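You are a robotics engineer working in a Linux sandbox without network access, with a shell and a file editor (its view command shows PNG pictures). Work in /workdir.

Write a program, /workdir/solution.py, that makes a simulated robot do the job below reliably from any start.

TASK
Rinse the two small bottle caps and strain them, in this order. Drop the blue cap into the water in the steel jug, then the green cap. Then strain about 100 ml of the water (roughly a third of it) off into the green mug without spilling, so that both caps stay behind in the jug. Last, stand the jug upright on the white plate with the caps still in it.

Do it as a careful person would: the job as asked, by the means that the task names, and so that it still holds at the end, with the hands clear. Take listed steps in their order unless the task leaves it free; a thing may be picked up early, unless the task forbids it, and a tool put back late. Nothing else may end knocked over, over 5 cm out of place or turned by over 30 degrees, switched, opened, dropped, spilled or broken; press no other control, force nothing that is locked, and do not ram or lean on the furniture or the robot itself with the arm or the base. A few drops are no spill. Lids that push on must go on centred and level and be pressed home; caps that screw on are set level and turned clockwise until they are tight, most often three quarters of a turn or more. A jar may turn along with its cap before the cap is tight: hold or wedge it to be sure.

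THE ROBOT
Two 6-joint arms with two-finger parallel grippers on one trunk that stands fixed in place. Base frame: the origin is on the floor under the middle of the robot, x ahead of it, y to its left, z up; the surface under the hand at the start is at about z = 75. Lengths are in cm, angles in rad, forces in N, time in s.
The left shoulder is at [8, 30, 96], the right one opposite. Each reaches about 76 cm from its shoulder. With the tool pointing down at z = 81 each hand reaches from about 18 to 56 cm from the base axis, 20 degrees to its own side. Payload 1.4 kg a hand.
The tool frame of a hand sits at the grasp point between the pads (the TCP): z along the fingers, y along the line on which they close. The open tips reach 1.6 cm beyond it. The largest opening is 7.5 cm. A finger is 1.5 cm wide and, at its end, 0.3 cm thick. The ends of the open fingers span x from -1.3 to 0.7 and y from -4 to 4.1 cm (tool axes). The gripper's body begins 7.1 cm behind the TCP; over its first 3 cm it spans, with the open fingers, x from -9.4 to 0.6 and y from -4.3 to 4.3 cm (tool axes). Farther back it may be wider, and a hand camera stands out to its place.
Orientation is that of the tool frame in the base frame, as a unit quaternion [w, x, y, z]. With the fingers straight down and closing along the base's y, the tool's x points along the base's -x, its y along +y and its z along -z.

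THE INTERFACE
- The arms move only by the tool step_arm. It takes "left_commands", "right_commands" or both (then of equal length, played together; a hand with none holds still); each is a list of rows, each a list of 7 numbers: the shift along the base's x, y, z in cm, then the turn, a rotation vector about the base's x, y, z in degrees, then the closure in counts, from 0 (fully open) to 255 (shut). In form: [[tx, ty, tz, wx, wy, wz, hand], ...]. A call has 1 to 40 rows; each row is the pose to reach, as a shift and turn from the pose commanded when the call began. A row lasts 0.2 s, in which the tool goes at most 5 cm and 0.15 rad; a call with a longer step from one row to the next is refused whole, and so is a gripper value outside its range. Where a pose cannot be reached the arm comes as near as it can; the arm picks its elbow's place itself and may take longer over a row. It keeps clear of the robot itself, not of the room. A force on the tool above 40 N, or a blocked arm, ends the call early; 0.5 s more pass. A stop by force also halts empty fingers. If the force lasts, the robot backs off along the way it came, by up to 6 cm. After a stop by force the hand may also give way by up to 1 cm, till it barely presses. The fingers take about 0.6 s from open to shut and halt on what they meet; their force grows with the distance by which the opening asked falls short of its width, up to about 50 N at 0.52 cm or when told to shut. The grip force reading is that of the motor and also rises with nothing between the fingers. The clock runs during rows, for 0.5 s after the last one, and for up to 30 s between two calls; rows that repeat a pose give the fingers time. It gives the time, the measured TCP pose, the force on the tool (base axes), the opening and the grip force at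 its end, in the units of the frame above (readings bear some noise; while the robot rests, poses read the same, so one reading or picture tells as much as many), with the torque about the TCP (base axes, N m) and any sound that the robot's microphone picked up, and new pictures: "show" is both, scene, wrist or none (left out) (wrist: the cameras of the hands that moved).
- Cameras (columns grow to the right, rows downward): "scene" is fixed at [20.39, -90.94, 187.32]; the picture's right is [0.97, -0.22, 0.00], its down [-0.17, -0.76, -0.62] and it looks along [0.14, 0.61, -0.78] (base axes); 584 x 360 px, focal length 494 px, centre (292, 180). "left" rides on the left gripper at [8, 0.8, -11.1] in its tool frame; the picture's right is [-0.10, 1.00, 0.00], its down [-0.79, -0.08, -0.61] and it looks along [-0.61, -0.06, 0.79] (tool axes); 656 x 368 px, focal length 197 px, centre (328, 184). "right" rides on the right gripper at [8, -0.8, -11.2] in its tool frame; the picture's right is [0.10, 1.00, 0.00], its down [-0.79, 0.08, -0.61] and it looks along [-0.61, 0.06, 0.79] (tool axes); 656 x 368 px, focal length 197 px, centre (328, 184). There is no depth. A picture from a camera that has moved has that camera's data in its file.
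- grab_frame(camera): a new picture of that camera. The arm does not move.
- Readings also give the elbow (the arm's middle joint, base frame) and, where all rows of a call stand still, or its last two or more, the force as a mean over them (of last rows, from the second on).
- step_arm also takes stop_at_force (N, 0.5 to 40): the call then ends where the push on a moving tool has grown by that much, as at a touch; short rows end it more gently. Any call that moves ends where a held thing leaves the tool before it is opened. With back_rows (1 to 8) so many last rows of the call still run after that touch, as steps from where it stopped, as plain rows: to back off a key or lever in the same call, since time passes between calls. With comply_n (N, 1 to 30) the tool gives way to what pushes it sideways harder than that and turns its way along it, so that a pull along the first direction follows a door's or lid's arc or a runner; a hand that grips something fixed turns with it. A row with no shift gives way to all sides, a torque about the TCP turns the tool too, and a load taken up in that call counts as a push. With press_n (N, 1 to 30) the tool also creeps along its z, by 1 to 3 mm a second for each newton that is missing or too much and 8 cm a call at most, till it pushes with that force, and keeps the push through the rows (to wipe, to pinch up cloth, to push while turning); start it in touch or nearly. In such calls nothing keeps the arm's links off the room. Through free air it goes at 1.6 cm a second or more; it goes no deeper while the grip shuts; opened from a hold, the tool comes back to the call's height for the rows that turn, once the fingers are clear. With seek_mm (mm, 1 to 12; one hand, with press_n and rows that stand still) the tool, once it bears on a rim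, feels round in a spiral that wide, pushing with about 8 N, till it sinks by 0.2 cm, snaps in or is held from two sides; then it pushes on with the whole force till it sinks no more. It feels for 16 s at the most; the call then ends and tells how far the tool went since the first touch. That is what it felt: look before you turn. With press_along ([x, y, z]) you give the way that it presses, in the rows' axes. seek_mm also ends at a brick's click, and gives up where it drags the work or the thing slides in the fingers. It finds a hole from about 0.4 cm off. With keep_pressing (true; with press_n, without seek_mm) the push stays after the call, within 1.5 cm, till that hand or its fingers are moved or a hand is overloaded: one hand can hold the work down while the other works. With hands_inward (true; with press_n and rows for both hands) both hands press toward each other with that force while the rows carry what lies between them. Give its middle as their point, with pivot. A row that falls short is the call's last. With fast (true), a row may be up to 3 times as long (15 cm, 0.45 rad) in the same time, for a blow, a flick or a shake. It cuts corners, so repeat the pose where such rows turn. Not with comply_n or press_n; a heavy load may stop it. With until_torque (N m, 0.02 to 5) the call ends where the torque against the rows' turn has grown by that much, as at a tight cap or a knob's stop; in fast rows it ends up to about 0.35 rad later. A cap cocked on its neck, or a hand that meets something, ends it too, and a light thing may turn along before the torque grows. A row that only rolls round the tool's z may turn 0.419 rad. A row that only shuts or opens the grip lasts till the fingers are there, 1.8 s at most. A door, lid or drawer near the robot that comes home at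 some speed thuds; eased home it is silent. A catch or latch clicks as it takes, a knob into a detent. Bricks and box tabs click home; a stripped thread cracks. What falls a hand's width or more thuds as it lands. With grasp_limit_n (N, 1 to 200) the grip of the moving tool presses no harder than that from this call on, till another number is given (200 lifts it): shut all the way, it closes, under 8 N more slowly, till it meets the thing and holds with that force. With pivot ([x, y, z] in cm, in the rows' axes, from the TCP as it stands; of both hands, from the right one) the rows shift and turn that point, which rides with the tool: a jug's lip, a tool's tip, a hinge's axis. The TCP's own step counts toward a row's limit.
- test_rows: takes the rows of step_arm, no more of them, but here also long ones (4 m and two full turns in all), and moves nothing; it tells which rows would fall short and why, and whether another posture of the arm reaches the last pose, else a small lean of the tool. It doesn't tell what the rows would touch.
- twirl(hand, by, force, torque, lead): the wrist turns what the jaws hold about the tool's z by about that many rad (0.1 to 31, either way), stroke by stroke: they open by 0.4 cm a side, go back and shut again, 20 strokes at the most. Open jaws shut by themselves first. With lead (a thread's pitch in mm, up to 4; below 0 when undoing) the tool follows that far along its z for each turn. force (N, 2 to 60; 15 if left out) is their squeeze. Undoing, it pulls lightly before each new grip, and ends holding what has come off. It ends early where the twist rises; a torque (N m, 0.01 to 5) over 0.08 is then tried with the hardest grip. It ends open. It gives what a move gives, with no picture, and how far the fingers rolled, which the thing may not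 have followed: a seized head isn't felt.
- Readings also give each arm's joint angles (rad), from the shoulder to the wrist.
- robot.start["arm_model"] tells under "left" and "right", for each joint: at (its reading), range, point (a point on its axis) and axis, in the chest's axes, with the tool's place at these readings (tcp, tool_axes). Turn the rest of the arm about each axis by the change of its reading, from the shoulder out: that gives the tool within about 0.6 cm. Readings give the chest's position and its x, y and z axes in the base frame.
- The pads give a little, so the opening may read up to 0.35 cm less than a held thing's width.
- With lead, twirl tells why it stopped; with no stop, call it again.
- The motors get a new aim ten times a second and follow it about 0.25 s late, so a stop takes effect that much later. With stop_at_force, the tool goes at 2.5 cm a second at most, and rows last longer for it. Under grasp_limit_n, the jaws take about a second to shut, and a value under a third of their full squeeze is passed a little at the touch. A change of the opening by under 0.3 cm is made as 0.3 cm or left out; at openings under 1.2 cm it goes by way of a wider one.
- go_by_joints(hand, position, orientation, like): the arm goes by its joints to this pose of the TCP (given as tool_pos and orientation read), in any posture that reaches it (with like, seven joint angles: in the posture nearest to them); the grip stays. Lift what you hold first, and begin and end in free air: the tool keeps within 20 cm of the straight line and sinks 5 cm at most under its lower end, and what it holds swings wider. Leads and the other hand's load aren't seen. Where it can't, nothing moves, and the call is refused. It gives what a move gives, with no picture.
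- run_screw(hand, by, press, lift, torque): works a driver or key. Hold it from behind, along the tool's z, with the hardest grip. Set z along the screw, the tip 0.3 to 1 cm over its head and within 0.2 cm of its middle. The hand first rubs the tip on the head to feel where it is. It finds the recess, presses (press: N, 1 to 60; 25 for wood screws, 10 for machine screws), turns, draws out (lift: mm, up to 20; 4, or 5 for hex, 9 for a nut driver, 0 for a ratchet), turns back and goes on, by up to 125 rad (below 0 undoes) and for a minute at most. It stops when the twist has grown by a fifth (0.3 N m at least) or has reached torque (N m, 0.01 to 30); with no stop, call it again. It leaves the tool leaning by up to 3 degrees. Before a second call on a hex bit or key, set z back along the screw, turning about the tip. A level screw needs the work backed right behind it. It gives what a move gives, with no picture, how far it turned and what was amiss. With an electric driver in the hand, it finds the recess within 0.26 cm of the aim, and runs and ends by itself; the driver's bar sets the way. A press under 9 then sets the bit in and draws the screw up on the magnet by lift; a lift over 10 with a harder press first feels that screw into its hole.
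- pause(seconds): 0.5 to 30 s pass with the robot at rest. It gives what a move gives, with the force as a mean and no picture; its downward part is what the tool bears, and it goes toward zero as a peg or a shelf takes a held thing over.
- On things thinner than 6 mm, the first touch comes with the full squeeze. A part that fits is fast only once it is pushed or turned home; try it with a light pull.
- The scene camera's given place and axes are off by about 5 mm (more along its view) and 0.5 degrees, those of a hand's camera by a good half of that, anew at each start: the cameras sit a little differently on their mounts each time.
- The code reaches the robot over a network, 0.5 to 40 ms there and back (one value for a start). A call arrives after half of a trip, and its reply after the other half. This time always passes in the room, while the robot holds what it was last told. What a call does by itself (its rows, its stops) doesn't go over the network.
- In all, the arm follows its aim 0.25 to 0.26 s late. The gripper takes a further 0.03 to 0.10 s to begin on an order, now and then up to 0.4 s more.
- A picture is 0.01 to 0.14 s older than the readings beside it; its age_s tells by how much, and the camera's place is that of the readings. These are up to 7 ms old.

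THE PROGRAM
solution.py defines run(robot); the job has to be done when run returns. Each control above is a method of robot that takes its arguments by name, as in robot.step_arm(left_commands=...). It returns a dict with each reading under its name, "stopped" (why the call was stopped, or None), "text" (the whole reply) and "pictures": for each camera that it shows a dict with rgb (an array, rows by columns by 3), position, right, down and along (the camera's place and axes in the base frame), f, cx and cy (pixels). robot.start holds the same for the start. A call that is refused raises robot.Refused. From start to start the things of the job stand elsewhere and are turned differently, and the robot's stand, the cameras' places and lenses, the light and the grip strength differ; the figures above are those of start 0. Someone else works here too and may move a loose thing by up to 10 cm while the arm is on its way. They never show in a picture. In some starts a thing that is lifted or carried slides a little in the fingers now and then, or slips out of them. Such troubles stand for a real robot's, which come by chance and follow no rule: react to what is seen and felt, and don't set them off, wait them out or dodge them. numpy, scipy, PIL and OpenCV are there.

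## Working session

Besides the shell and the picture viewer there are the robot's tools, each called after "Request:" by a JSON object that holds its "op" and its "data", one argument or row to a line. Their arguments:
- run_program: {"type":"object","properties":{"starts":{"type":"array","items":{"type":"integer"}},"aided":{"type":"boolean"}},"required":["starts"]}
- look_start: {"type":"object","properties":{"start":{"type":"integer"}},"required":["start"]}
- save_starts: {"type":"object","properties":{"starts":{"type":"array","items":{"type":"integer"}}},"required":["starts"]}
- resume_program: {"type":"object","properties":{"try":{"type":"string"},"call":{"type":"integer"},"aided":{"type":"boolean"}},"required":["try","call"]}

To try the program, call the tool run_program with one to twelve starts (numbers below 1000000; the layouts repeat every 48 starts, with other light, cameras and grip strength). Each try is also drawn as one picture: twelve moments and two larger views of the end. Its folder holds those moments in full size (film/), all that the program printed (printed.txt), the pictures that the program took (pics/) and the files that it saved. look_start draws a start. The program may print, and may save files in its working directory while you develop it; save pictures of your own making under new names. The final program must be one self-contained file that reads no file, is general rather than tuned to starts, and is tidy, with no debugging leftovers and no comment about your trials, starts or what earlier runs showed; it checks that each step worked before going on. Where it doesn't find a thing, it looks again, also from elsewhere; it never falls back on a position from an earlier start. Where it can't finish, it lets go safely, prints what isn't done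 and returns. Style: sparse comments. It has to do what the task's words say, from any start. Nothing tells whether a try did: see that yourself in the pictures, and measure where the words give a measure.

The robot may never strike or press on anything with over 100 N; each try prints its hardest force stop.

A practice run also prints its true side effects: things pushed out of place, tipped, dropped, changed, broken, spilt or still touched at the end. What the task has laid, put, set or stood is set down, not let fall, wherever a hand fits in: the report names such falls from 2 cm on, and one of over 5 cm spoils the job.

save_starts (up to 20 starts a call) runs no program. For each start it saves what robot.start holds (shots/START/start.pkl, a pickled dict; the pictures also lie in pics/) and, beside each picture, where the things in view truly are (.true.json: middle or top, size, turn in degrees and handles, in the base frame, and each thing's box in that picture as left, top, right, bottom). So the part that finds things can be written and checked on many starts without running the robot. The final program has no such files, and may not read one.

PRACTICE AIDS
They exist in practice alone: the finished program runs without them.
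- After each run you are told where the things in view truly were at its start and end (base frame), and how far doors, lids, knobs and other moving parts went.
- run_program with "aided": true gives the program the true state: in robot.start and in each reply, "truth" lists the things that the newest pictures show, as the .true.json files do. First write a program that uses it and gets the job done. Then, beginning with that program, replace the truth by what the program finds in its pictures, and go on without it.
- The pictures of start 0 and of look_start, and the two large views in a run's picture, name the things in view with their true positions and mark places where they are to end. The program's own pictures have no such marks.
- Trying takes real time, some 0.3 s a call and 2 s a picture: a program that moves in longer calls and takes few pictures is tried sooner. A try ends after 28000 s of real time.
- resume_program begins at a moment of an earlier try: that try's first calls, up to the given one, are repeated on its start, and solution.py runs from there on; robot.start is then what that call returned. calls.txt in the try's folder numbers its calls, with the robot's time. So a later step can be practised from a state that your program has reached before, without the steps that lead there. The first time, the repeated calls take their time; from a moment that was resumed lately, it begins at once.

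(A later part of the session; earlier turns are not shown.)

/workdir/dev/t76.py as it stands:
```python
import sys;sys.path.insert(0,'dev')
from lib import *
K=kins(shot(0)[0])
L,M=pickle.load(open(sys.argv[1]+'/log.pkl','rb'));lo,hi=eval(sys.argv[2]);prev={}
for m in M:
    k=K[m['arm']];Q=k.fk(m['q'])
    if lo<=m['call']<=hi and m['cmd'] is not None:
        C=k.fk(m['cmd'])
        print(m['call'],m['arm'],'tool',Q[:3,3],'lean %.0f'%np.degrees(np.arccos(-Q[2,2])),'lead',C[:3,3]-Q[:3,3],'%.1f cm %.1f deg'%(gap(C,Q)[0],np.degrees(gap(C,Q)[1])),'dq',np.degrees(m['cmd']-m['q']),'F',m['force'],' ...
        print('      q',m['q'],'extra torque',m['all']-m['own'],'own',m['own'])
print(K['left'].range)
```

Request:
{"op": "run_program", "data": {
  "starts": [0,7,12,23,26,1,17,33],
  "aided": true
}}

```text
start 0: the program ran to its end; ended at 593 s after 297 calls; force stops 0; side effects: none; picture: runs/026_start0/film.png
truly, at the start (base frame, cm): lid middle [32.0, -9.8, 75.6], turned -90.0 degrees; steel milk jug middle [37.1, -21.9, 80.5], turned -165.0 degrees; lid middle [26.0, -30.8, 75.5], turned -90.0 degrees; mug middle [43.5, -43.0, 79.7], turned -159.0 degrees; side plate middle [66.4, -1.0, 76.0], turned -140.0 degrees
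truly, at the end (base frame, cm): steel milk jug middle [65.2, -1.6, 81.1], turned -154.0 degrees; mug middle [43.5, -43.0, 79.7], turned -159.0 degrees; side plate middle [66.4, -1.0, 76.0], turned -140.0 degrees
04r    hang 100 seen 0.6 droop 0.0 tilt 0.2 true 0 [ 0.3   0.43 -0.06]
256   506s 1605r    hang 101 seen 0.6 droop 0.0 tilt 0.2 true 0 [ 0.3   0.43 -0.06]
257   506s 1606r    moved? [101, 102] mug False near 0.56 hidden 0.07 [0. 0.] [ 0.07  0.52 -1.  ]
257   506s 1606r >> Jug  tip
257   506s 1606r tip az 70 skew -4 rise 0.0 water 239 keep 215
259   511s 1639r    hang 103 seen 0.3 droop 0.0 tilt 44.0 true 44 [0.33 0.6  0.06]
261   512s 1650r    hang 104 seen 0.2 droop 0.0 tilt 49.7 true 50 [ 0.36  0.6  -0.04]
262   512s 1652r    moved? [104, 105] mug False near 0.05 hidden 0.93 [0. 0.] [ 0.07  0.52 -1.  ]
264   516s 1671r    hang 106 seen 0.6 droop 0.0 tilt 56.1 true 57 [0.45 0.56 0.35]
267   520s 1708r    hang 107 seen 0.5 droop 0.0 tilt 59.3 true 60 [0.42 0.59 0.41]
270   526s 1747r    hang 108 seen 0.9 droop 0.0 tilt 20.3 true 21 [0.23 0.29 0.27]
273   530s 1768r    hang 109 seen 1.1 droop 0.0 tilt 0.5 true 1 [0.22 0.18 0.15]
273   530s 1768r >> Jug  measure
276   542s 1814r    look 110 left shift [-0.08  0.05 -0.16]
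276   542s 1814r    near [110] mug 0.66 hidden 0.00 [ 0.27 -0.19] [ 0.34  0.34 -1.  ]
276   542s 1814r    steps [110] peak 0.129 at 95 ml, from 1.0
276   542s 1815r MUG 93 kept 214 sum 307
276   542s 1815r about 93 ml are in the mug
276   542s 1815r >> Jug  serve
277   542s 1820r plan plate_options right handle lean 45 at 0 None 0.3s
279   556s 1861r >> Jug  carry
280   556s 1862r    hang 112 seen 1.1 droop 0.0 tilt 0.4 true 1 [0.17 0.18 0.2 ]
281   563s 1887r    off right [ 0.34 -0.12  0.49] 1.0 deg load 0.41
282   563s 1888r    hang 113 seen 0.6 droop 0.0 tilt 0.9 true 0 [-0.    0.45  0.23]
284   566s 1908r    hang 114 seen 2.7 droop 2.7 tilt 3.1 true 3 [-0.2   0.7  -0.03]
285   570s 1929r    off right [-0.23 -0.13 -1.15] 0.9 deg load 0.41
286   570s 1930r    hang 115 seen 2.7 droop 2.7 tilt 0.9 true 1 [-0.26  0.54  0.06]
288   574s 1947r    hang 116 seen 2.4 droop 2.7 tilt 0.2 true 0 [-0.5   0.46  0.02]
289   574s 1948r    hang 117 seen 2.4 droop 2.7 tilt 0.2 true 0 [-0.5   0.46  0.02]
290   574s 1949r >> Jug  set_down
292   581s 1977r    relax right lead [0.51 0.41 0.82] went [-0.05 -0.08 -0.12] [-2.8, -0.9, 0.2] true [65.2, -1.6, 81.1] yaw -154.0 tilt 0 (call 292)
295   586s 1988r    after set_down true [65.2, -1.6, 81.1] yaw -154.0 tilt 0 (call 295) | believed [64.82 -1.01 81.1 ] yaw -154 tilt 0.0 None
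297   592s 1998r    find [119] jug 0.82 [67.    0.52] [0.14 1.3  3.25]
297   592s 1998r done
297   592s 1998r == dumped s9 at call 297

start 7: the program ran to its end; ended at 457 s after 218 calls; force stops 0; side effects: none; picture: runs/026_start7/film.png
truly, at the start (base frame, cm): lid middle [37.0, 3.1, 75.6], turned -90.0 degrees; steel milk jug middle [49.2, -10.9, 80.5], turned 26.0 degrees; lid middle [31.0, -17.9, 75.5], turned -90.0 degrees; mug middle [54.9, -33.5, 79.7], turned -15.0 degrees; side plate middle [67.1, 12.7, 76.0], turned -7.0 degrees
truly, at the end (base frame, cm): steel milk jug middle [65.7, 11.7, 81.1], turned -145.0 degrees; mug middle [54.9, -33.5, 79.7], turned -15.0 degrees; side plate middle [67.1, 12.7, 76.0], turned -7.0 degrees
MUG 51 kept 243 sum 294
170   352s 1120r plan pour_options right handle lean 65 at 0 None 1.2s
172   366s 1172r >> Jug  carry
173   366s 1174r    hang 69 seen 0.6 droop 0.0 tilt 0.5 true 1 [ 0.08  0.12 -0.14]
174   366s 1175r    hang 70 seen 0.5 droop 0.0 tilt 0.5 true 1 [ 0.08  0.12 -0.14]
175   366s 1177r    moved? [70, 71] mug False near 0.61 hidden 0.00 [0. 0.] [0.07 0.16 0.  ]
175   366s 1177r >> Jug  tip
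175   366s 1177r tip az 20 skew 0 rise 0.0 water 243 keep 197
177   371s 1221r    hang 72 seen 0.6 droop 0.0 tilt 43.0 true 43 [-0.05  0.01 -0.07]
179   373s 1242r    hang 73 seen 0.5 droop 0.0 tilt 49.2 true 49 [-0.04  0.   -0.12]
180   373s 1244r    moved? [73, 74] mug False near 0.61 hidden 0.00 [0. 0.] [0.07 0.16 0.  ]
182   376s 1282r    hang 75 seen 0.5 droop 0.0 tilt 58.1 true 58 [-0.02  0.08 -0.04]
186   382s 1351r    hang 76 seen 0.6 droop 0.0 tilt 61.3 true 61 [ 0.01  0.11 -0.19]
189   388s 1404r    hang 77 seen 0.5 droop 0.0 tilt 19.5 true 19 [-0.04  0.07 -0.23]
192   392s 1425r    hang 78 seen 0.4 droop 0.0 tilt 0.3 true 0 [ 0.07  0.11 -0.12]
192   392s 1425r >> Jug  measure
195   403s 1466r    near [79] mug 0.65 hidden 0.00 [ 0.03 -0.09] [0.11 0.07 0.  ]
195   403s 1466r    steps [79] peak 0.148 at 103 ml, from 1.0
197   407s 1482r    near [80] mug 0.64 hidden 0.00 [ 0.02 -0.06] [0.09 0.1  0.  ]
197   407s 1482r    steps [80] peak 0.100 at 107 ml, from 1.0
197   407s 1482r MUG 104 kept 196 sum 300
197   407s 1482r about 104 ml are in the mug
197   407s 1482r >> Jug  serve
198   407s 1486r plan plate_options right handle lean 65 at 0 None 0.2s
200   420s 1524r >> Jug  carry
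201   420s 1525r    hang 82 seen 0.5 droop 0.0 tilt 0.1 true 0 [ 0.07  0.07 -0.1 ]
203   425s 1546r    hang 83 seen 0.1 droop 0.0 tilt 1.2 true 2 [ 0.04 -0.03 -0.16]
205   429s 1566r    hang 84 seen 0.0 droop 0.0 tilt 0.2 true 1 [ 0.07  0.08 -0.2 ]
207   434s 1581r    hang 85 seen 0.1 droop 0.0 tilt 0.3 true 1 [ 0.18 -0.17 -0.53]
209   435s 1587r    hang 86 seen 0.1 droop 0.0 tilt 0.1 true 1 [ 0.04  0.02 -0.46]
210   435s 1588r >> Jug  set_down
212   442s 1610r    relax right lead [-0.13 -0.14 -1.07] went [ 0.08 -0.11  0.  ] [-3.2, -2.5, 0.5] true [65.7, 11.7, 81.1] yaw -145.0 tilt 0 (call 212)
215   447s 1622r    after set_down true [65.7, 11.7, 81.1] yaw -145.0 tilt 0 (call 215) | believed [65.67 11.69 81.1 ] yaw -145 tilt 0.0 None
218   457s 1637r    find [88] jug 0.87 [67.06 12.44] [-0.15 -0.32  0.29]
218   457s 1637r done
218   457s 1637r == dumped s9 at call 218

start 12: the program ran to its end; ended at 501 s after 246 calls; force stops 0; side effects: none; picture: runs/026_start12/film.png
truly, at the start (base frame, cm): lid middle [42.0, 25.7, 75.6], turned -90.0 degrees; steel milk jug middle [49.5, 9.0, 80.5], turned -31.0 degrees; lid middle [36.0, 4.7, 75.5], turned -90.0 degrees; mug middle [53.0, -11.5, 79.7], turned -21.0 degrees; side plate middle [70.8, 36.3, 76.0], turned 90.0 degrees
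truly, at the end (base frame, cm): steel milk jug middle [69.0, 35.8, 81.1], turned -176.0 degrees; mug middle [53.0, -11.5, 79.7], turned -21.0 degrees; side plate middle [70.8, 36.3, 76.0], turned 90.0 degrees
s 1402r    near [78] mug 0.44 hidden 0.00 [ 0.08 -0.17] [ 0.38 -0.16 -4.  ]
196   405s 1402r    steps [78] peak 0.238 at 107 ml, from 1.0
198   410s 1422r    near [79] mug 0.22 hidden 0.00 [ 0.16 -0.09] [ 0.46 -0.08 -4.  ]
198   410s 1422r    steps [79] peak 0.258 at 105 ml, from 1.0
198   410s 1422r MUG 106 kept 191 sum 296
198   410s 1422r about 106 ml are in the mug
198   410s 1422r >> Jug  serve
199   410s 1426r plan plate_options right handle lean 65 at 0 (array([48.,  4.]), -140) 0.4s
200   419s 1453r >> Jug  carry
201   419s 1454r    hang 81 seen 0.9 droop 0.0 tilt 0.3 true 0 [ 0.27 -0.25 -0.15]
203   422s 1471r    hang 82 seen 0.6 droop 0.0 tilt 0.7 true 1 [ 0.11 -0.12 -0.26]
205   426s 1485r    hang 83 seen 0.1 droop 0.0 tilt 0.4 true 1 [ 0.14 -0.24 -0.29]
207   427s 1491r    hang 84 seen 0.1 droop 0.0 tilt 0.4 true 1 [-0.07 -0.1  -0.39]
208   427s 1492r >> Jug  set_down
210   433s 1512r    relax right lead [-0.29  0.04 -0.4 ] went [0.03 0.   0.04] [-2.0, -1.6, 3.1] true [46.5, 3.1, 80.5] yaw -140.0 tilt 0 (call 210)
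212   437s 1521r    off right [-0.03 -0.16 -0.59] 0.8 deg load 0.00
213   438s 1524r    after set_down true [46.5, 3.1, 80.5] yaw -140.0 tilt 0 (call 213) | believed [46.58  2.81 80.5 ] yaw -140 tilt 0.0 None
214   438s 1525r >> Cell  study jug
218   455s 1560r    find [87] jug 0.87 [48.05  4.09] [ 0.13 -0.2  -1.83]
218   455s 1560r plan plate_options left handle lean 55 at 0 None 0.2s
218   455s 1560r >> Jug  take left
226   469s 1594r    shut left 1.2 51.2
227   473s 1607r    off left [-0.07  0.24 -0.6 ] 0.5 deg load 0.37
229   474s 1612r    foot 90 -1.4
229   474s 1612r >> Jug  carry
230   474s 1613r    hang 91 seen -0.1 droop 0.0 tilt 0.6 true 1 [ 0.1   0.05 -0.16]
232   477s 1629r    hang 92 seen -0.1 droop 0.0 tilt 0.7 true 2 [-0.06  0.16 -0.36]
233   481s 1642r    off left [-0.16  0.04  0.62] 0.5 deg load 0.37
234   481s 1643r    hang 93 seen -0.0 droop 0.0 tilt 0.5 true 2 [-0.16  0.17 -0.36]
237   483s 1651r    hang 94 seen -0.0 droop 0.0 tilt 0.5 true 2 [-0.22  0.19 -0.44]
238   483s 1652r >> Jug  set_down
240   489s 1674r    relax left lead [0.02 0.17 0.01] went [-0.    0.04  0.  ] [-2.7, 0.1, 1.5] true [69.1, 35.8, 81.2] yaw -176.0 tilt 0 (call 240)
243   494s 1685r    after set_down true [69.0, 35.8, 81.1] yaw -176.0 tilt 0 (call 243) | believed [69.1  36.04 81.1 ] yaw -175 tilt 0.0 None
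246   501s 1696r    find [96] jug 0.86 [70.62 35.48] [-0.22 -0.44 -0.29]
246   501s 1696r done
246   501s 1696r == dumped s9 at call 246

start 23: the program ran to its end; ended at 693 s after 259 calls; force stops 0; side effects: none; picture: runs/026_start23/film.png
truly, at the start (base frame, cm): lid middle [42.0, 22.6, 75.6], turned -90.0 degrees; steel milk jug middle [49.8, 12.0, 80.5], turned -113.0 degrees; lid middle [36.0, 1.6, 75.5], turned -90.0 degrees; mug middle [57.8, -10.2, 79.7], turned -17.0 degrees; side plate middle [74.5, 26.1, 76.0], turned 42.0 degrees
truly, at the end (base frame, cm): steel milk jug middle [40.7, 3.4, 80.5], turned -125.0 degrees; mug middle [64.8, -10.4, 79.7], turned -17.0 degrees; side plate middle [74.5, 26.1, 76.0], turned 42.0 degrees
 ]
209   547s 1237r    relax right lead [0.24 0.32 0.89] went [0.18 0.14 0.34] [-1.1, -0.7, -0.5] true [44.2, 5.8, 81.0] yaw -119.0 tilt 6 (call 209)
211   550s 1254r    off right [0.4  0.78 1.26] 2.6 deg load 0.00
212   552s 1257r trouble: the right arm was stopped: stopped in row 16 (right hand): the arm was blocked; the commanded pose is now the measured one
213   560s 1276r >> Jug  strain
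213   560s 1276r >> Cell  study mug
215   566s 1293r    find [64] mug 0.51 [ 61.62 -10.31] [-1.41 -0.45  0.37]
215   566s 1293r    ear [-1.41 -0.45 -3.  ] votes 0.88
216   566s 1297r >> Cell  study jug
219   581s 1328r    find [66] jug 0.68 [43.45  7.34] [-1.54 -0.07 -2.37]
219   581s 1329r plan pour_options right handle lean 65 at 0 None 1.7s
220   590s 1347r >> Jug  take right
231   608s 1392r    shut right 1.25 55.0
232   613s 1408r    [ None stopped in row 16 (right hand): the arm was blocked; the commanded pose is now the measured one ]
233   614s 1417r    relax right lead [0.27 0.36 0.92] went [0.05 0.24 0.19] [0.0, -0.6, 1.4] true [42.9, 4.7, 81.0] yaw -122.0 tilt 5 (call 233)
235   618s 1428r    off right [0.27 0.31 1.28] 2.5 deg load 0.00
236   619s 1431r trouble: the right arm was stopped: stopped in row 16 (right hand): the arm was blocked; the commanded pose is now the measured one
237   627s 1447r >> Jug  strain
237   627s 1447r >> Cell  study mug
239   634s 1461r    find [69] mug 0.52 [ 61.55 -10.33] [-1.48 -0.47  0.88]
239   634s 1461r    ear [-1.48 -0.47 -3.  ] votes 0.92
240   634s 1464r >> Cell  study jug
243   648s 1490r    find [71] jug 0.68 [42.02  6.03] [-1.56 -0.04 -1.45]
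243   648s 1491r plan pour_options right handle lean 65 at 0 None 1.4s
244   656s 1508r >> Jug  take right
253   674s 1548r    shut right 1.25 54.9
254   678s 1566r    [ None stopped in row 16 (right hand): the arm was blocked; the commanded pose is now the measured one ]
255   679s 1576r    relax right lead [0.31 0.41 0.99] went [0.07 0.1  0.19] [0.5, 0.3, -1.7] true [41.1, 3.3, 81.0] yaw -123.0 tilt 6 (call 255)
257   684s 1589r    off right [0.57 0.78 1.51] 3.0 deg load 0.00
258   685s 1591r trouble: the right arm was stopped: stopped in row 16 (right hand): the arm was blocked; the commanded pose is now the measured one
259   693s 1608r gave up (the right arm was stopped: stopped in row 16 (right hand): the arm was blocked; the commanded pose is now the measured one); not done: strain 100 ml into the mug, stand the jug on the plate
259   693s 1608r == dumped s9 at call 259

start 26: the program ran to its end; ended at 491 s after 224 calls; force stops 0; side effects: none; picture: runs/026_start26/film.png
truly, at the start (base frame, cm): lid middle [40.6, 15.0, 75.6], turned -90.0 degrees; steel milk jug middle [51.5, 1.5, 80.5], turned -32.0 degrees; lid middle [34.6, -6.0, 75.5], turned -90.0 degrees; mug middle [51.3, -17.2, 79.7], turned 132.0 degrees; side plate middle [60.4, 24.2, 76.0], turned -40.0 degrees
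truly, at the end (base frame, cm): steel milk jug middle [59.3, 23.3, 81.1], turned -134.0 degrees; mug middle [51.3, -17.2, 79.7], turned 132.0 degrees; side plate middle [60.4, 24.2, 76.0], turned -40.0 degrees
3 droop 0.0 tilt 0.3 true 0 [-0.8  -0.04 -0.17]
178   400s 1198r    hang 69 seen 0.3 droop 0.0 tilt 0.3 true 0 [-0.8  -0.04 -0.17]
179   400s 1199r    moved? [69, 70] mug False near 0.53 hidden 0.00 [0. 0.] [-0.57 -0.    3.  ]
179   400s 1199r >> Jug  tip
179   400s 1199r tip az 30 skew -4 rise 0.0 water 242 keep 188
181   405s 1240r    hang 71 seen -0.2 droop 0.0 tilt 43.6 true 43 [-0.9  -0.18 -0.12]
183   407s 1256r    hang 72 seen -0.0 droop 0.0 tilt 49.2 true 49 [-0.87 -0.14 -0.02]
184   407s 1258r    moved? [72, 73] mug False near 0.53 hidden 0.00 [0. 0.] [-0.57 -0.    3.  ]
186   410s 1305r    hang 74 seen 0.2 droop 0.0 tilt 59.4 true 59 [-0.86 -0.01  0.01]
189   415s 1366r    hang 75 seen 0.2 droop 0.0 tilt 61.9 true 62 [-0.82 -0.02  0.03]
192   421s 1423r    hang 76 seen -0.0 droop 0.0 tilt 19.7 true 19 [-0.93 -0.14 -0.24]
194   424s 1440r    hang 77 seen 0.3 droop 0.0 tilt 0.4 true 1 [-0.85  0.12 -0.14]
194   424s 1440r >> Jug  measure
196   432s 1471r    near [78] mug 0.55 hidden 0.00 [0.03 0.23] [-0.54  0.23  3.  ]
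196   432s 1471r    steps [78] peak 0.196 at 105 ml, from 1.0
198   437s 1491r    near [79] mug 0.42 hidden 0.00 [-0.02  0.17] [-0.58  0.17  3.  ]
198   437s 1491r    steps [79] peak 0.183 at 105 ml, from 1.0
198   437s 1491r MUG 106 kept 190 sum 296
198   437s 1491r about 106 ml are in the mug
198   437s 1491r >> Jug  serve
199   437s 1496r plan plate_options right handle lean 65 at 0 None 0.2s
201   448s 1528r >> Jug  carry
202   448s 1529r    hang 81 seen 0.3 droop 0.0 tilt 0.3 true 1 [-0.77 -0.04 -0.16]
204   454s 1550r    hang 82 seen 0.1 droop 0.0 tilt 0.8 true 2 [-0.84 -0.04 -0.3 ]
206   457s 1563r    hang 83 seen -0.0 droop 0.0 tilt 0.2 true 1 [-0.92 -0.14 -0.23]
208   461s 1580r    hang 84 seen 0.1 droop 0.0 tilt 0.9 true 1 [-0.95 -0.11 -0.29]
209   464s 1591r    off right [0.07 0.12 0.65] 0.7 deg load 0.48
210   464s 1593r    hang 85 seen 0.1 droop 0.0 tilt 0.7 true 1 [-0.91 -0.13 -0.41]
214   468s 1607r    hang 86 seen 0.1 droop 0.0 tilt 0.6 true 1 [-0.98 -0.05 -0.42]
215   468s 1608r >> Jug  set_down
217   475s 1633r    relax right lead [-0.26 -0.35 -1.41] went [ 0.1  -0.04  0.08] [0.2, 0.4, 1.5] true [59.3, 23.3, 81.1] yaw -134.0 tilt 0 (call 217)
220   481s 1646r    after set_down true [59.3, 23.3, 81.1] yaw -134.0 tilt 0 (call 220) | believed [58.51 22.95 81.1 ] yaw -135 tilt 0.0 None
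224   491s 1662r    find [88] jug 0.69 [59.97 24.47] [-0.62 -0.16 -0.2 ]
224   491s 1662r done
224   491s 1662r == dumped s9 at call 224

start 1: the program ran to its end; ended at 652 s after 310 calls; force stops 0; side effects: none; picture: runs/026_start1/film.png
truly, at the start (base frame, cm): lid middle [32.0, 4.0, 75.6], turned -90.0 degrees; steel milk jug middle [39.2, -6.4, 80.5], turned -102.0 degrees; lid middle [26.0, -17.0, 75.5], turned -90.0 degrees; mug middle [45.1, -28.8, 79.7], turned 120.0 degrees; side plate middle [60.8, 2.0, 76.0], turned -90.0 degrees
truly, at the end (base frame, cm): steel milk jug middle [59.5, 1.7, 81.1], turned -149.0 degrees; mug middle [45.1, -28.8, 79.7], turned 120.0 degrees; side plate middle [60.8, 2.0, 76.0], turned -90.0 degrees
 droop 0.0 tilt 0.4 true 0 [-0.66 -0.28 -0.06]
264   558s 1602r    moved? [96, 97] mug False near 0.63 hidden 0.00 [0. 0.] [-0.6  -0.19  0.  ]
264   558s 1602r >> Jug  tip
264   558s 1602r tip az 50 skew 0 rise 0.0 water 241 keep 189
266   563s 1635r    hang 98 seen 0.6 droop 0.0 tilt 43.5 true 43 [-0.55 -0.28  0.06]
268   565s 1648r    hang 99 seen 0.4 droop 0.0 tilt 49.7 true 50 [-0.58 -0.36  0.05]
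269   565s 1650r    moved? [99, 100] mug False near 0.58 hidden 0.00 [0. 0.] [-0.6  -0.19  0.  ]
271   569s 1681r    hang 101 seen 0.3 droop 0.0 tilt 58.6 true 59 [-0.55 -0.22  0.02]
277   576s 1746r    hang 102 seen 0.3 droop 0.0 tilt 62.0 true 62 [-0.57 -0.3   0.05]
280   582s 1793r    hang 103 seen 0.6 droop 0.0 tilt 19.7 true 20 [-0.64 -0.31 -0.03]
282   585s 1805r    hang 104 seen 0.6 droop 0.0 tilt 0.3 true 1 [-0.61 -0.33 -0.03]
282   585s 1805r >> Jug  measure
285   595s 1841r    near [105] mug 0.62 hidden 0.00 [ 0.08 -0.03] [-0.52 -0.22  0.  ]
285   595s 1841r    steps [105] peak 0.215 at 115 ml, from 1.0
287   600s 1855r    near [106] mug 0.56 hidden 0.00 [-0.02  0.03] [-0.62 -0.16  0.  ]
287   600s 1855r    steps [106] peak 0.250 at 113 ml, from 1.0
287   600s 1855r MUG 114 kept 189 sum 303
287   600s 1855r about 114 ml are in the mug
287   600s 1855r >> Jug  serve
288   600s 1860r plan plate_options right handle lean 55 at 0 None 0.3s
290   612s 1897r >> Jug  carry
291   612s 1898r    hang 108 seen 0.6 droop 0.0 tilt 0.5 true 1 [-0.58 -0.3   0.01]
293   618s 1923r    hang 109 seen 0.3 droop 0.0 tilt 0.8 true 1 [-0.75 -0.38 -0.14]
295   622s 1937r    hang 110 seen 0.3 droop 0.0 tilt 0.6 true 1 [-0.79 -0.42 -0.23]
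296   626s 1950r    off right [ 0.34 -0.04  0.76] 0.9 deg load 0.48
297   626s 1952r    hang 111 seen 0.1 droop 0.0 tilt 0.9 true 1 [-0.69 -0.56 -0.18]
299   629s 1966r    hang 112 seen 0.3 droop 0.0 tilt 0.8 true 1 [-0.54 -0.61 -0.22]
301   631s 1971r    hang 113 seen 0.3 droop 0.0 tilt 0.4 true 0 [-0.54 -0.56 -0.24]
302   631s 1972r >> Jug  set_down
304   637s 2000r    relax right lead [-0.21 -0.32 -0.39] went [-0.01  0.02 -0.  ] [-2.4, -0.8, 2.8] true [59.5, 1.6, 81.1] yaw -149.0 tilt 1 (call 304)
306   642s 2027r    off right [-0.27  0.   -0.67] 0.9 deg load 0.00
307   643s 2035r    after set_down true [59.5, 1.7, 81.1] yaw -149.0 tilt 0 (call 307) | believed [58.85  0.67 81.1 ] yaw -150 tilt 0.0 None
310   652s 2095r    find [115] jug 0.90 [60.67  1.61] [-0.41 -1.04 -1.28]
310   652s 2095r done
310   652s 2095r == dumped s9 at call 310

start 17: the program ran to its end; ended at 422 s after 204 calls; force stops 0; side effects: none; picture: runs/026_start17/film.png
truly, at the start (base frame, cm): lid middle [37.0, 28.8, 75.6], turned -90.0 degrees; steel milk jug middle [44.4, 12.6, 80.5], turned 83.0 degrees; lid middle [31.0, 7.8, 75.5], turned -90.0 degrees; mug middle [49.0, -1.6, 79.7], turned 177.0 degrees; side plate middle [54.4, 47.4, 76.0], turned 51.0 degrees
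truly, at the end (base frame, cm): steel milk jug middle [53.0, 47.0, 81.1], turned -160.0 degrees; mug middle [49.0, -1.6, 79.7], turned 177.0 degrees; side plate middle [54.4, 47.4, 76.0], turned 51.0 degrees
ng 59 seen 0.1 droop 0.0 tilt 0.1 true 0 [ 0.23  0.97 -0.02]
159   331s  926r    hang 60 seen 0.1 droop 0.0 tilt 0.1 true 0 [ 0.23  0.97 -0.02]
160   331s  927r    moved? [60, 61] mug False near 0.57 hidden 0.00 [0. 0.] [ 0.18  1.23 -2.  ]
160   331s  927r >> Jug  tip
160   331s  927r tip az 70 skew -16 rise 0.0 water 242 keep 181
162   336s  963r    hang 62 seen 0.1 droop 0.0 tilt 43.3 true 43 [0.18 0.86 0.12]
167   341s 1003r    hang 63 seen 0.1 droop 0.0 tilt 49.5 true 50 [0.29 1.02 0.07]
168   341s 1004r    moved? [63, 64] mug False near 0.35 hidden 0.42 [0. 0.] [ 0.18  1.23 -2.  ]
170   344s 1045r    hang 65 seen 0.1 droop 0.0 tilt 59.8 true 60 [0.32 1.   0.05]
174   350s 1108r    hang 66 seen 0.1 droop 0.0 tilt 63.0 true 63 [0.34 0.95 0.04]
177   356s 1165r    hang 67 seen 0.3 droop 0.0 tilt 20.3 true 20 [ 0.18  0.89 -0.02]
179   359s 1188r    hang 68 seen 0.2 droop 0.0 tilt 0.2 true 0 [ 0.16  0.81 -0.13]
179   359s 1188r >> Jug  measure
181   366s 1220r    near [69] mug 0.37 hidden 0.00 [ 0.03 -0.16] [ 0.22  1.07 -2.  ]
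181   366s 1220r    steps [69] peak 0.190 at 115 ml, from 1.0
183   370s 1240r    near [70] mug 0.43 hidden 0.00 [ 0.44 -0.38] [ 0.62  0.85 -2.  ]
183   370s 1240r    steps [70] peak 0.073 at 121 ml, from 1.0
183   370s 1240r MUG 115 kept 180 sum 295
183   370s 1240r about 115 ml are in the mug
183   370s 1240r >> Jug  serve
184   370s 1245r plan plate_options left handle lean 55 at 0 None 0.2s
185   380s 1276r >> Jug  carry
186   380s 1278r    hang 72 seen 0.3 droop 0.0 tilt 0.2 true 0 [ 0.27  0.91 -0.06]
187   392s 1338r    off left [-0.14 -0.06 -0.59] 0.6 deg load 0.48
188   392s 1339r    hang 73 seen 0.3 droop 0.0 tilt 0.5 true 0 [ 0.05  0.93 -0.03]
190   396s 1355r    hang 74 seen 0.3 droop 0.0 tilt 0.4 true 0 [-0.19  1.11  0.14]
192   399s 1369r    hang 75 seen 0.3 droop 0.0 tilt 0.6 true 1 [-0.49  1.16  0.11]
194   403s 1382r    hang 76 seen 0.3 droop 0.0 tilt 1.0 true 1 [-0.74  1.08  0.14]
196   404s 1387r    hang 77 seen 0.3 droop 0.0 tilt 0.1 true 0 [-0.71  1.    0.13]
197   404s 1388r >> Jug  set_down
199   410s 1411r    relax left lead [-0.43 -0.08 -1.01] went [ 0.03 -0.02  0.09] [2.2, 0.4, 0.5] true [52.9, 46.9, 81.1] yaw -160.0 tilt 0 (call 199)
202   416s 1423r    after set_down true [53.0, 47.0, 81.1] yaw -160.0 tilt 0 (call 202) | believed [51.92 48.01 81.1 ] yaw -159 tilt 0.0 None
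204   422s 1433r    find [79] jug 0.66 [54.17 49.55] [-0.57  1.91 -1.16]
204   422s 1433r done
204   422s 1433r == dumped s9 at call 204

start 33: the program ran to its end; ended at 447 s after 223 calls; force stops 0; side effects: none; picture: runs/026_start33/film.png
truly, at the start (base frame, cm): lid middle [37.0, 4.5, 75.6], turned -90.0 degrees; steel milk jug middle [44.0, -10.1, 80.5], turned -77.0 degrees; lid middle [31.0, -16.5, 75.5], turned -90.0 degrees; mug middle [46.7, -26.4, 79.7], turned -37.0 degrees; side plate middle [59.6, 22.6, 76.0], turned -85.0 degrees
truly, at the end (base frame, cm): steel milk jug middle [58.9, 22.1, 81.1], turned -136.0 degrees; mug middle [46.7, -26.4, 79.7], turned -37.0 degrees; side plate middle [59.6, 22.6, 76.0], turned -85.0 degrees
8]
176   351s 1057r    moved? [70, 71] mug False near 0.64 hidden 0.00 [0. 0.] [ 0.76  0.55 -3.  ]
176   351s 1057r >> Jug  tip
176   351s 1057r tip az 40 skew -4 rise 0.0 water 246 keep 193
178   356s 1096r    hang 72 seen 2.8 droop 2.7 tilt 42.7 true 42 [0.46 0.21 0.8 ]
180   358s 1112r    hang 73 seen 2.8 droop 2.7 tilt 48.8 true 48 [0.59 0.33 0.81]
181   358s 1114r    moved? [73, 74] mug False near 0.60 hidden 0.00 [0. 0.] [ 0.76  0.55 -3.  ]
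183   362s 1149r    hang 75 seen 2.8 droop 2.7 tilt 58.4 true 58 [0.77 0.46 0.77]
188   368s 1229r    hang 76 seen 2.8 droop 2.7 tilt 61.7 true 61 [0.84 0.57 0.75]
191   374s 1291r    hang 77 seen 2.8 droop 2.7 tilt 19.7 true 19 [ 0.28 -0.    0.48]
193   377s 1315r    hang 78 seen 3.0 droop 2.7 tilt 0.5 true 1 [ 0.36 -0.38  0.22]
193   377s 1315r >> Jug  measure
196   387s 1362r    near [79] mug 0.22 hidden 0.00 [0.14 0.12] [ 0.9   0.68 -3.  ]
196   387s 1362r    steps [79] peak 0.156 at 101 ml, from 1.0
198   391s 1376r    near [80] mug 0.25 hidden 0.00 [0.02 0.22] [ 0.78  0.77 -3.  ]
198   391s 1376r    steps [80] peak 0.145 at 101 ml, from 1.0
198   391s 1376r MUG 101 kept 192 sum 293
198   391s 1376r about 101 ml are in the mug
198   391s 1376r >> Jug  serve
199   391s 1381r plan plate_options right handle lean 55 at 0 None 0.2s
201   402s 1417r >> Jug  carry
202   402s 1418r    hang 82 seen 3.0 droop 2.7 tilt 0.4 true 1 [ 0.4  -0.38  0.26]
204   409s 1446r    hang 83 seen 2.8 droop 2.7 tilt 0.6 true 1 [0.21 0.16 0.22]
205   413s 1461r    off right [-0.02 -0.08  0.67] 0.9 deg load 0.48
206   413s 1462r    hang 84 seen 3.1 droop 2.7 tilt 0.8 true 2 [0.06 0.74 0.06]
208   417s 1476r    hang 85 seen 3.0 droop 2.7 tilt 0.5 true 1 [-0.08  0.54 -0.01]
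210   420s 1493r    hang 86 seen 4.7 droop 4.7 tilt 1.8 true 1 [-0.18  0.35 -0.01]
212   424s 1508r    hang 87 seen 4.6 droop 4.7 tilt 0.1 true 1 [-0.16  0.09  0.12]
213   424s 1509r    hang 88 seen 4.6 droop 4.7 tilt 0.1 true 1 [-0.16  0.09  0.12]
214   424s 1510r >> Jug  set_down
216   431s 1535r    relax right lead [-0.29 -0.33 -1.41] went [0.06 0.01 0.08] [5.7, 5.3, -0.6] true [58.9, 22.0, 81.2] yaw -136.0 tilt 1 (call 216)
218   435s 1545r    off right [-0.11 -0.22 -1.19] 1.0 deg load 0.00
219   436s 1547r    after set_down true [58.9, 22.1, 81.1] yaw -136.0 tilt 0 (call 219) | believed [58.48 21.89 81.1 ] yaw -135 tilt 0.0 None
223   446s 1566r    find [90] jug 0.89 [60.38 23.48] [ 0.14  0.1  -0.79]
223   446s 1566r done
223   446s 1566r == dumped s9 at call 223
```

```bash
cd /workdir; grep -n -E "trouble|stopped|MUG|plan |foot|TRUTH" runs/026_start23/printed.txt | cut -c1-170 | head -40; python3 dev/t76.py runs/026_start23 106,116 | head -40
```

```text
16: 44   133s  204r    TRUTH mug went [57.8, -10.2, 79.7] -> [64.7, -10.4, 79.7]
63:108   258s  432r plan pour_options right handle lean 65 at 0 None 1.5s
66:119   287s  504r    [ None stopped in row 16 (right hand): the arm was blocked; the commanded pose is now the measured one ]
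69:123   294s  529r trouble: the right arm was stopped: stopped in row 16 (right hand): the arm was blocked; the commanded pose is now the measured one
76:130   322s  585r plan pour_options right handle lean 65 at 0 None 1.5s
79:140   350s  651r    [ None stopped in row 16 (right hand): the arm was blocked; the commanded pose is now the measured one ]
82:144   357s  677r trouble: the right arm was stopped: stopped in row 16 (right hand): the arm was blocked; the commanded pose is now the measured one
89:151   385s  745r plan pour_options right handle lean 65 at 0 None 1.6s
92:163   416s  849r    [ None stopped in row 16 (right hand): the arm was blocked; the commanded pose is now the measured one ]
95:167   422s  885r trouble: the right arm was stopped: stopped in row 16 (right hand): the arm was blocked; the commanded pose is now the measured one
102:174   450s  954r plan pour_options right handle lean 65 at 0 None 1.7s
105:187   482s 1041r    [ None stopped in row 16 (right hand): the arm was blocked; the commanded pose is now the measured one ]
108:191   488s 1071r trouble: the right arm was stopped: stopped in row 16 (right hand): the arm was blocked; the commanded pose is now the measured one
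115:198   517s 1144r plan pour_options right handle lean 65 at 0 None 1.6s
118:208   546s 1229r    [ None stopped in row 16 (right hand): the arm was blocked; the commanded pose is now the measured one ]
121:212   552s 1257r trouble: the right arm was stopped: stopped in row 16 (right hand): the arm was blocked; the commanded pose is now the measured one
128:219   581s 1329r plan pour_options right handle lean 65 at 0 None 1.7s
131:232   613s 1408r    [ None stopped in row 16 (right hand): the arm was blocked; the commanded pose is now the measured one ]
134:236   619s 1431r trouble: the right arm was stopped: stopped in row 16 (right hand): the arm was blocked; the commanded pose is now the measured one
141:243   648s 1491r plan pour_options right handle lean 65 at 0 None 1.4s
144:254   678s 1566r    [ None stopped in row 16 (right hand): the arm was blocked; the commanded pose is now the measured one ]
147:258   685s 1591r trouble: the right arm was stopped: stopped in row 16 (right hand): the arm was blocked; the commanded pose is now the measured one
148:259   693s 1608r gave up (the right arm was stopped: stopped in row 16 (right hand): the arm was blocked; the commanded pose is now the measured one); not done: strai
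106 right tool [ 25.15 -53.2   99.91] lean 6 lead [-0.3   0.08  0.3 ] 0.4 cm 0.3 deg dq [-0.18 -0.61  0.05  0.46  0.23 -0.18] F [2.5, -1.9, 1.3] load 0.00 w 7.49
      q [-0.86  0.19  1.53  1.32  1.61  0.01] extra torque [0. 0. 0. 0. 0. 0.] own [ 0.    6.67  5.18  0.25 -0.02  0.  ]
107 left tool [51.38 17.8  93.77] lean 15 lead [ 0.06 -0.28 -0.38] 0.5 cm 0.6 deg dq [ 0.19  0.44  0.23 -0.48 -0.37  0.52] F [-5.7, 0.8, -1.2] load 0.00 w 7.49
      q [0.11 0.74 1.01 1.23 1.37 1.02] extra torque [0. 0. 0. 0. 0. 0.] own [ 0.   10.71  5.27  0.34  0.11 -0.01]
109 left tool [ 24.61  52.09 100.13] lean 3 lead [-0.22 -0.16  0.2 ] 0.3 cm 0.6 deg dq [ 0.06 -0.38  0.03  0.55  0.21 -0.42] F [3.2, 2.1, 1.5] load 0.00 w 7.49
      q [-0.86  0.19  1.53  1.38  1.58 -0.04] extra torque [0. 0. 0. 0. 0. 0.] own [ 0.    6.61  5.11  0.19 -0.    0.  ]
110 right tool [ 25.07 -53.21  99.87] lean 6 lead [-0.29  0.07  0.25] 0.4 cm 0.4 deg dq [-0.14 -0.59  0.12  0.35  0.34 -0.11] F [1.8, -1.5, 0.5] load 0.00 w 5.51
      q [-0.86  0.19  1.53  1.32  1.61  0.  ] extra torque [0. 0. 0. 0. 0. 0.] own [ 0.    6.67  5.18  0.25 -0.02  0.  ]
111 right tool [44.63  6.38 92.1 ] lean 72 lead [-0.36  0.22 -0.81] 0.9 cm 0.7 deg dq [ 0.52  0.83  0.35 -0.51  0.27 -0.18] F [1.2, 0.4, 3.0] load 0.00 w 5.51
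      q [ 0.66  0.43  2.07 -0.58  1.22 -0.15] extra torque [0. 0. 0. 0. 0. 0.] own [0.   8.33 5.02 1.2  0.05 0.  ]
112 right tool [44.31  6.68 86.62] lean 71 lead [-0.16 -0.09 -0.38] 0.4 cm 0.5 deg dq [-0.01  0.27  0.23 -0.02 -0.13 -0.03] F [-0.1, -0.2, 2.1] load 0.00 w 5.51
      q [ 0.68  0.57  2.12 -0.77  1.24 -0.15] extra torque [0. 0. 0. 0. 0. 0.] own [0.   8.7  4.34 1.2  0.05 0.  ]
113 right tool [44.53  6.53 86.83] lean 72 lead [ 0.04 -0.1   0.76] 0.8 cm 0.9 deg dq [-0.39 -1.06  0.2   0.19 -0.86  0.3 ] F [-0.2, 0.3, -0.8] load 0.00 w 5.51
      q [ 0.67  0.57  2.12 -0.78  1.24 -0.15] extra torque [0. 0. 0. 0. 0. 0.] own [0.   8.69 4.35 1.2  0.05 0.  ]
116 right tool [46.52 10.03 84.41] lean 72 lead [-0.17  0.12 -0.4 ] 0.4 cm 0.8 deg dq [ 0.13  0.42 -0.37  0.66 -0.2   0.2 ] F [-3.3, -3.8, 0.9] load 0.00 w 5.51
      q [ 0.7   0.74  1.94 -0.79  1.27 -0.13] extra torque [0. 0. 0. 0. 0. 0.] own [0.   9.8  4.38 1.21 0.04 0.  ]
[[-2.58  3.02]
 [-1.54  2.06]
 [ 0.03  3.05]
 [-1.54  1.54]
 [ 0.03  3.11]
 [-2.06  2.06]]
```

```bash
cd /workdir && for s in 0 7 12 26 1 17 33; do echo == $s; grep -E "trouble|stopped|MUG|plan |foot|TRUTH|\[ .*\]$" runs/026_start$s/printed.txt | grep -E "trouble|stopped|MUG|plan |foot|TRUTH|   \[" | cut -c1-150; done
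```

```text
== 0
100   222s  386r plan pour_options right rim lean 20 at -101 (array([ 40., -20.]), -120) 1.4s
123   261s  550r plan pour_options right handle lean 55 at 0 None 1.1s
134   282s  610r    foot 51 0.3
172   332s 1080r trouble: the right arm cannot reach that far
181   357s 1152r MUG 75 kept 239 sum 313
188   372s 1196r plan pour_options right rim lean 20 at -51 (array([ 44., -24.]), 120) 1.3s
195   383s 1228r trouble: the jug is not where it was
201   398s 1273r plan pour_options right rim lean 20 at 69 (array([ 44., -24.]), 120) 1.3s
207   408s 1303r trouble: the jug is not where it was
213   422s 1343r plan pour_options right handle lean 55 at 0 None 1.3s
223   441s 1409r    foot 88 3.9
228   453s 1447r trouble: the jug slid as it was lifted
235   472s 1496r plan pour_options right handle lean 45 at 0 None 1.0s
244   489s 1539r    foot 94 -0.0
276   542s 1815r MUG 93 kept 214 sum 307
277   542s 1820r plan plate_options right handle lean 45 at 0 None 0.3s
== 7
103   240s  404r plan pour_options right rim lean 20 at 69 (array([ 48., -12.]), 140) 1.5s
127   278s  595r plan pour_options right handle lean 65 at 0 None 1.2s
139   302s  658r    foot 52 -1.3
169   352s 1114r MUG 51 kept 243 sum 294
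170   352s 1120r plan pour_options right handle lean 65 at 0 None 1.2s
197   407s 1482r MUG 104 kept 196 sum 300
198   407s 1486r plan plate_options right handle lean 65 at 0 None 0.2s
== 12
103   245s  404r plan pour_options left rim lean 20 at -69 (array([48., 12.]), -120) 1.3s
129   284s  534r plan pour_options right handle lean 65 at 0 None 1.1s
141   313s  611r    foot 51 -1.5
172   362s 1056r MUG 44 kept 243 sum 287
173   362s 1063r plan pour_options right handle lean 65 at 0 None 1.1s
198   410s 1422r MUG 106 kept 191 sum 296
199   410s 1426r plan plate_options right handle lean 65 at 0 (array([48.,  4.]), -140) 0.4s
218   455s 1560r plan plate_options left handle lean 55 at 0 None 0.2s
229   474s 1612r    foot 90 -1.4
== 26
103   266s  435r plan pour_options left rim lean 20 at -94 (array([44.,  4.]), -120) 1.9s
127   305s  620r plan pour_options right handle lean 65 at 0 None 1.3s
141   339s  723r    foot 49 -2.1
170   387s 1139r MUG 43 kept 242 sum 285
171   387s 1147r plan pour_options right handle lean 65 at 0 None 1.6s
198   437s 1491r MUG 106 kept 190 sum 296
199   437s 1496r plan plate_options right handle lean 65 at 0 None 0.2s
== 1
100   231s  372r plan pour_options right handle lean 55 at 0 None 1.3s
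113   255s  432r    foot 41 nan
118   267s  479r trouble: the jug slid as it was lifted
124   285s  515r plan pour_options right handle lean 55 at 0 None 1.3s
137   309s  595r    foot 47 nan
142   322s  642r trouble: the jug slid as it was lifted
148   340s  679r plan pour_options left rim lean 20 at -94 (array([40., -4.]), -120) 1.5s
175   397s  843r plan pour_options right handle lean 55 at 0 None 1.2s
186   419s  912r    foot 61 -0.8
189   424s  958r    foot 63 nan
191   428s  980r    foot 64 nan
193   431s  994r    foot 65 nan
197   434s 1008r    foot 66 nan
198   434s 1010r    foot 67 nan
198   434s 1010r trouble: the jug has slid in the fingers
199   434s 1011r    foot 68 nan
200   434s 1014r    foot 69 nan
202   438s 1030r    foot 70 nan
204   442s 1047r    foot 71 nan
207   443s 1055r    foot 72 nan
218   476s 1163r plan pour_options right handle lean 55 at 0 None 1.3s
228   497s 1223r    foot 78 -0.6
258   545s 1559r MUG 45 kept 241 sum 287
259   545s 1565r plan pour_options right handle lean 55 at 0 None 1.2s
287   600s 1855r MUG 114 kept 189 sum 303
288   600s 1860r plan plate_options right handle lean 55 at 0 None 0.3s
== 17
106   247s  390r plan pour_options left handle lean 55 at 0 None 0.9s
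119   271s  450r    foot 41 -0.7
155   323s  891r MUG 35 kept 242 sum 278
156   323s  897r plan pour_options left handle lean 55 at 0 None 0.3s
183   370s 1240r MUG 115 kept 180 sum 295
184   370s 1245r plan plate_options left handle lean 55 at 0 None 0.2s
== 33
100   226s  382r plan pour_options right rim lean 20 at -101 (array([44., -8.]), -140) 1.4s
125   268s  513r plan pour_options right handle lean 55 at 0 None 1.1s
137   290s  573r    foot 49 0.8
167   337s  987r MUG 44 kept 246 sum 290
168   337s  996r plan pour_options right handle lean 55 at 0 None 1.3s
198   391s 1376r MUG 101 kept 192 sum 293
199   391s 1381r plan plate_options right handle lean 55 at 0 None 0.2s
```

```bash
cd /workdir && python3 dev/t76.py runs/026_start23 117,121 | head -12; sed -n 63,70p runs/026_start23/printed.txt | cut -c1-200; python3 dev/t76.py runs/026_start12 138,146 | head -14;  python3 dev/t76.py runs/026_start23 253,255 | head -6
```

```text
117 right tool [46.27 10.17 83.97] lean 72 lead [-0.11  0.11 -0.38] 0.4 cm 0.9 deg dq [ 0.12  0.39 -0.54  1.02 -0.2  -0.3 ] F [-2.8, -3.1, 2.0] load 0.00 w 5.51
      q [ 0.71  0.75  1.94 -0.79  1.27 -0.13] extra torque [0. 0. 0. 0. 0. 0.] own [0.   9.81 4.35 1.21 0.04 0.  ]
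118 right tool [46.36 10.11 83.97] lean 72 lead [-0.2   0.16 -0.38] 0.5 cm 1.2 deg dq [ 0.12  0.39 -0.54  1.02 -0.37  0.44] F [-3.8, -4.1, 2.7] load 0.00 w 1.25
      q [ 0.71  0.75  1.94 -0.79  1.27 -0.15] extra torque [0. 0. 0. 0. 0. 0.] own [0.   9.82 4.35 1.21 0.04 0.  ]
119 right tool [45.73  9.25 84.71] lean 67 lead [2.08 2.38 8.18] 8.8 cm 15.0 deg dq [ 0.01 -3.33 -1.91 -9.82 -1.56  0.35] F [-0.4, -0.6, -2.4] load 0.48 w 1.27
      q [ 0.7   0.68  1.93 -0.61  1.28 -0.13] extra torque [ 0.    2.78  2.    1.17  0.12 -0.  ] own [ 0.    9.66  4.62  1.17  0.05 -0.  ]
120 right tool [45.68  9.16 84.62] lean 67 lead [-0.19 -0.24 -0.84] 0.9 cm 1.7 deg dq [ 0.    0.58 -0.17  1.18  0.25  0.18] F [-1.5, -1.1, -1.2] load 0.00 w 1.27
      q [ 0.7   0.68  1.94 -0.62  1.28 -0.13] extra torque [0. 0. 0. 0. 0. 0.] own [ 0.    9.63  4.59  1.18  0.05 -0.  ]
121 right tool [46.06  9.53 85.42] lean 69 lead [-0.57 -0.6  -1.64] 1.8 cm 4.0 deg dq [ 0.    0.58 -0.17  3.47  0.36  0.18] F [-1.7, -1.1, -0.9] load 0.00 w 5.54
      q [ 0.7   0.68  1.94 -0.66  1.28 -0.13] extra torque [0. 0. 0. 0. 0. 0.] own [0.   9.65 4.61 1.19 0.05 0.  ]
[[-2.58  3.02]
 [-1.54  2.06]
108   258s  432r plan pour_options right handle lean 65 at 0 None 1.5s
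109   267s  446r >> Jug  take right
118   283s  485r    shut right 1.25 55.2
119   287s  504r    [ None stopped in row 16 (right hand): the arm was blocked; the commanded pose is now the measured one ]
120   289s  514r    relax right lead [0.25 0.32 0.93] went [0.1  0.11 0.26] [-1.5, -1.1, -1.2] true [48.5, 11.4, 80.9] yaw -119.0 tilt 5 (call 120)
122   292s  526r    off right [0.28 0.72 1.23] 2.2 deg load 0.00
123   294s  529r trouble: the right arm was stopped: stopped in row 16 (right hand): the arm was blocked; the commanded pose is now the measured one
124   301s  543r >> Jug  strain
138 right tool [45.36  7.33 80.46] lean 64 lead [-0.22  0.18 -0.34] 0.4 cm 0.7 deg dq [ 0.31  0.41 -0.3   0.44 -0.02 -0.33] F [-2.4, -2.8, 1.8] load 0.00 w 1.24
      q [ 0.65  0.76  1.96 -0.67  1.2  -0.07] extra torque [0. 0. 0. 0. 0. 0.] own [ 0.    9.7   4.16  1.14  0.08 -0.  ]
139 right tool [45.21  7.02 83.26] lean 63 lead [1.92 1.94 5.37] 6.0 cm 10.5 deg dq [ 0.23 -2.35 -1.73 -6.13 -0.75 -0.71] F [-0.4, -0.6, -4.7] load 0.48 w 1.24
      q [ 0.65  0.67  1.96 -0.55  1.21 -0.06] extra torque [ 0.    2.67  1.9   1.09  0.18 -0.02] own [ 0.    9.49  4.51  1.13  0.08 -0.  ]
140 right tool [45.46  7.24 84.1 ] lean 64 lead [1.98 1.9  5.76] 6.4 cm 11.1 deg dq [ 0.18 -2.52 -1.71 -6.62 -0.61 -0.44] F [-1.0, 0.5, -5.4] load 0.48 w 1.24
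      q [ 0.65  0.66  1.96 -0.56  1.2  -0.07] extra torque [ 0.    2.69  1.93  1.1   0.17 -0.02] own [ 0.    9.48  4.57  1.14  0.08 -0.  ]
143 right tool [36.35 -9.95 84.74] lean 65 lead [2.03 1.17 4.43] 5.0 cm 10.3 deg dq [ 0.03 -2.74 -0.91 -6.5  -0.84 -0.24] F [1.2, 1.7, -6.3] load 0.48 w 1.24
      q [ 0.42  0.19  2.77 -0.92  1.19 -0.08] extra torque [ 0.    1.84  1.61  1.12  0.17 -0.02] own [ 0.    4.69  3.19  1.15  0.08 -0.  ]
145 right tool [ 39.65 -24.    84.17] lean 65 lead [1.83 0.33 2.58] 3.2 cm 7.5 deg dq [-0.02 -1.09 -1.62 -3.76 -2.95 -0.61] F [-2.8, 1.5, -3.7] load 0.48 w 1.24
      q [-0.15  0.2   2.69 -0.64  0.75 -0.4 ] extra torque [ 0.    1.59  1.35  0.78  0.45 -0.02] own [ 0.    4.87  3.32  0.96  0.2  -0.  ]
[[-2.58  3.02]
 [-1.54  2.06]
 [ 0.03  3.05]
 [-1.54  1.54]
253 right tool [39.27  2.85 83.79] lean 72 lead [-0.25  0.04 -0.55] 0.6 cm 1.4 deg dq [ 0.15  0.51 -0.2   0.73 -0.03  0.74] F [-0.8, -1.5, 2.1] load 0.00 w 1.25
      q [ 0.7   0.54  2.43 -1.07  1.32 -0.11] extra torque [0. 0. 0. 0. 0. 0.] own [0.   7.31 3.2  1.21 0.04 0.  ]
254 right tool [38.34  1.63 84.78] lean 66 lead [2.32 2.47 6.74] 7.5 cm 14.5 deg dq [  0.17  -2.2   -1.88 -10.45  -0.93   0.16] F [-0.6, 1.1, -2.0] load 0.48 w 1.25
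      q [ 0.69  0.41  2.43 -0.83  1.32 -0.1 ] extra torque [ 0.    2.28  1.79  1.18  0.1  -0.  ] own [ 0.    6.91  3.75  1.18  0.05 -0.  ]
255 right tool [38.26  1.56 84.68] lean 66 lead [-0.23 -0.33 -0.88] 1.0 cm 1.9 deg dq [ 0.    0.65 -0.04  1.19  0.46  0.28] F [0.5, 0.3, -1.7] load 0.00 w 1.25
      q [ 0.69  0.41  2.44 -0.84  1.32 -0.1 ] extra torque [0. 0. 0. 0. 0. 0.] own [ 0.    6.89  3.72  1.18  0.05 -0.  ]
```

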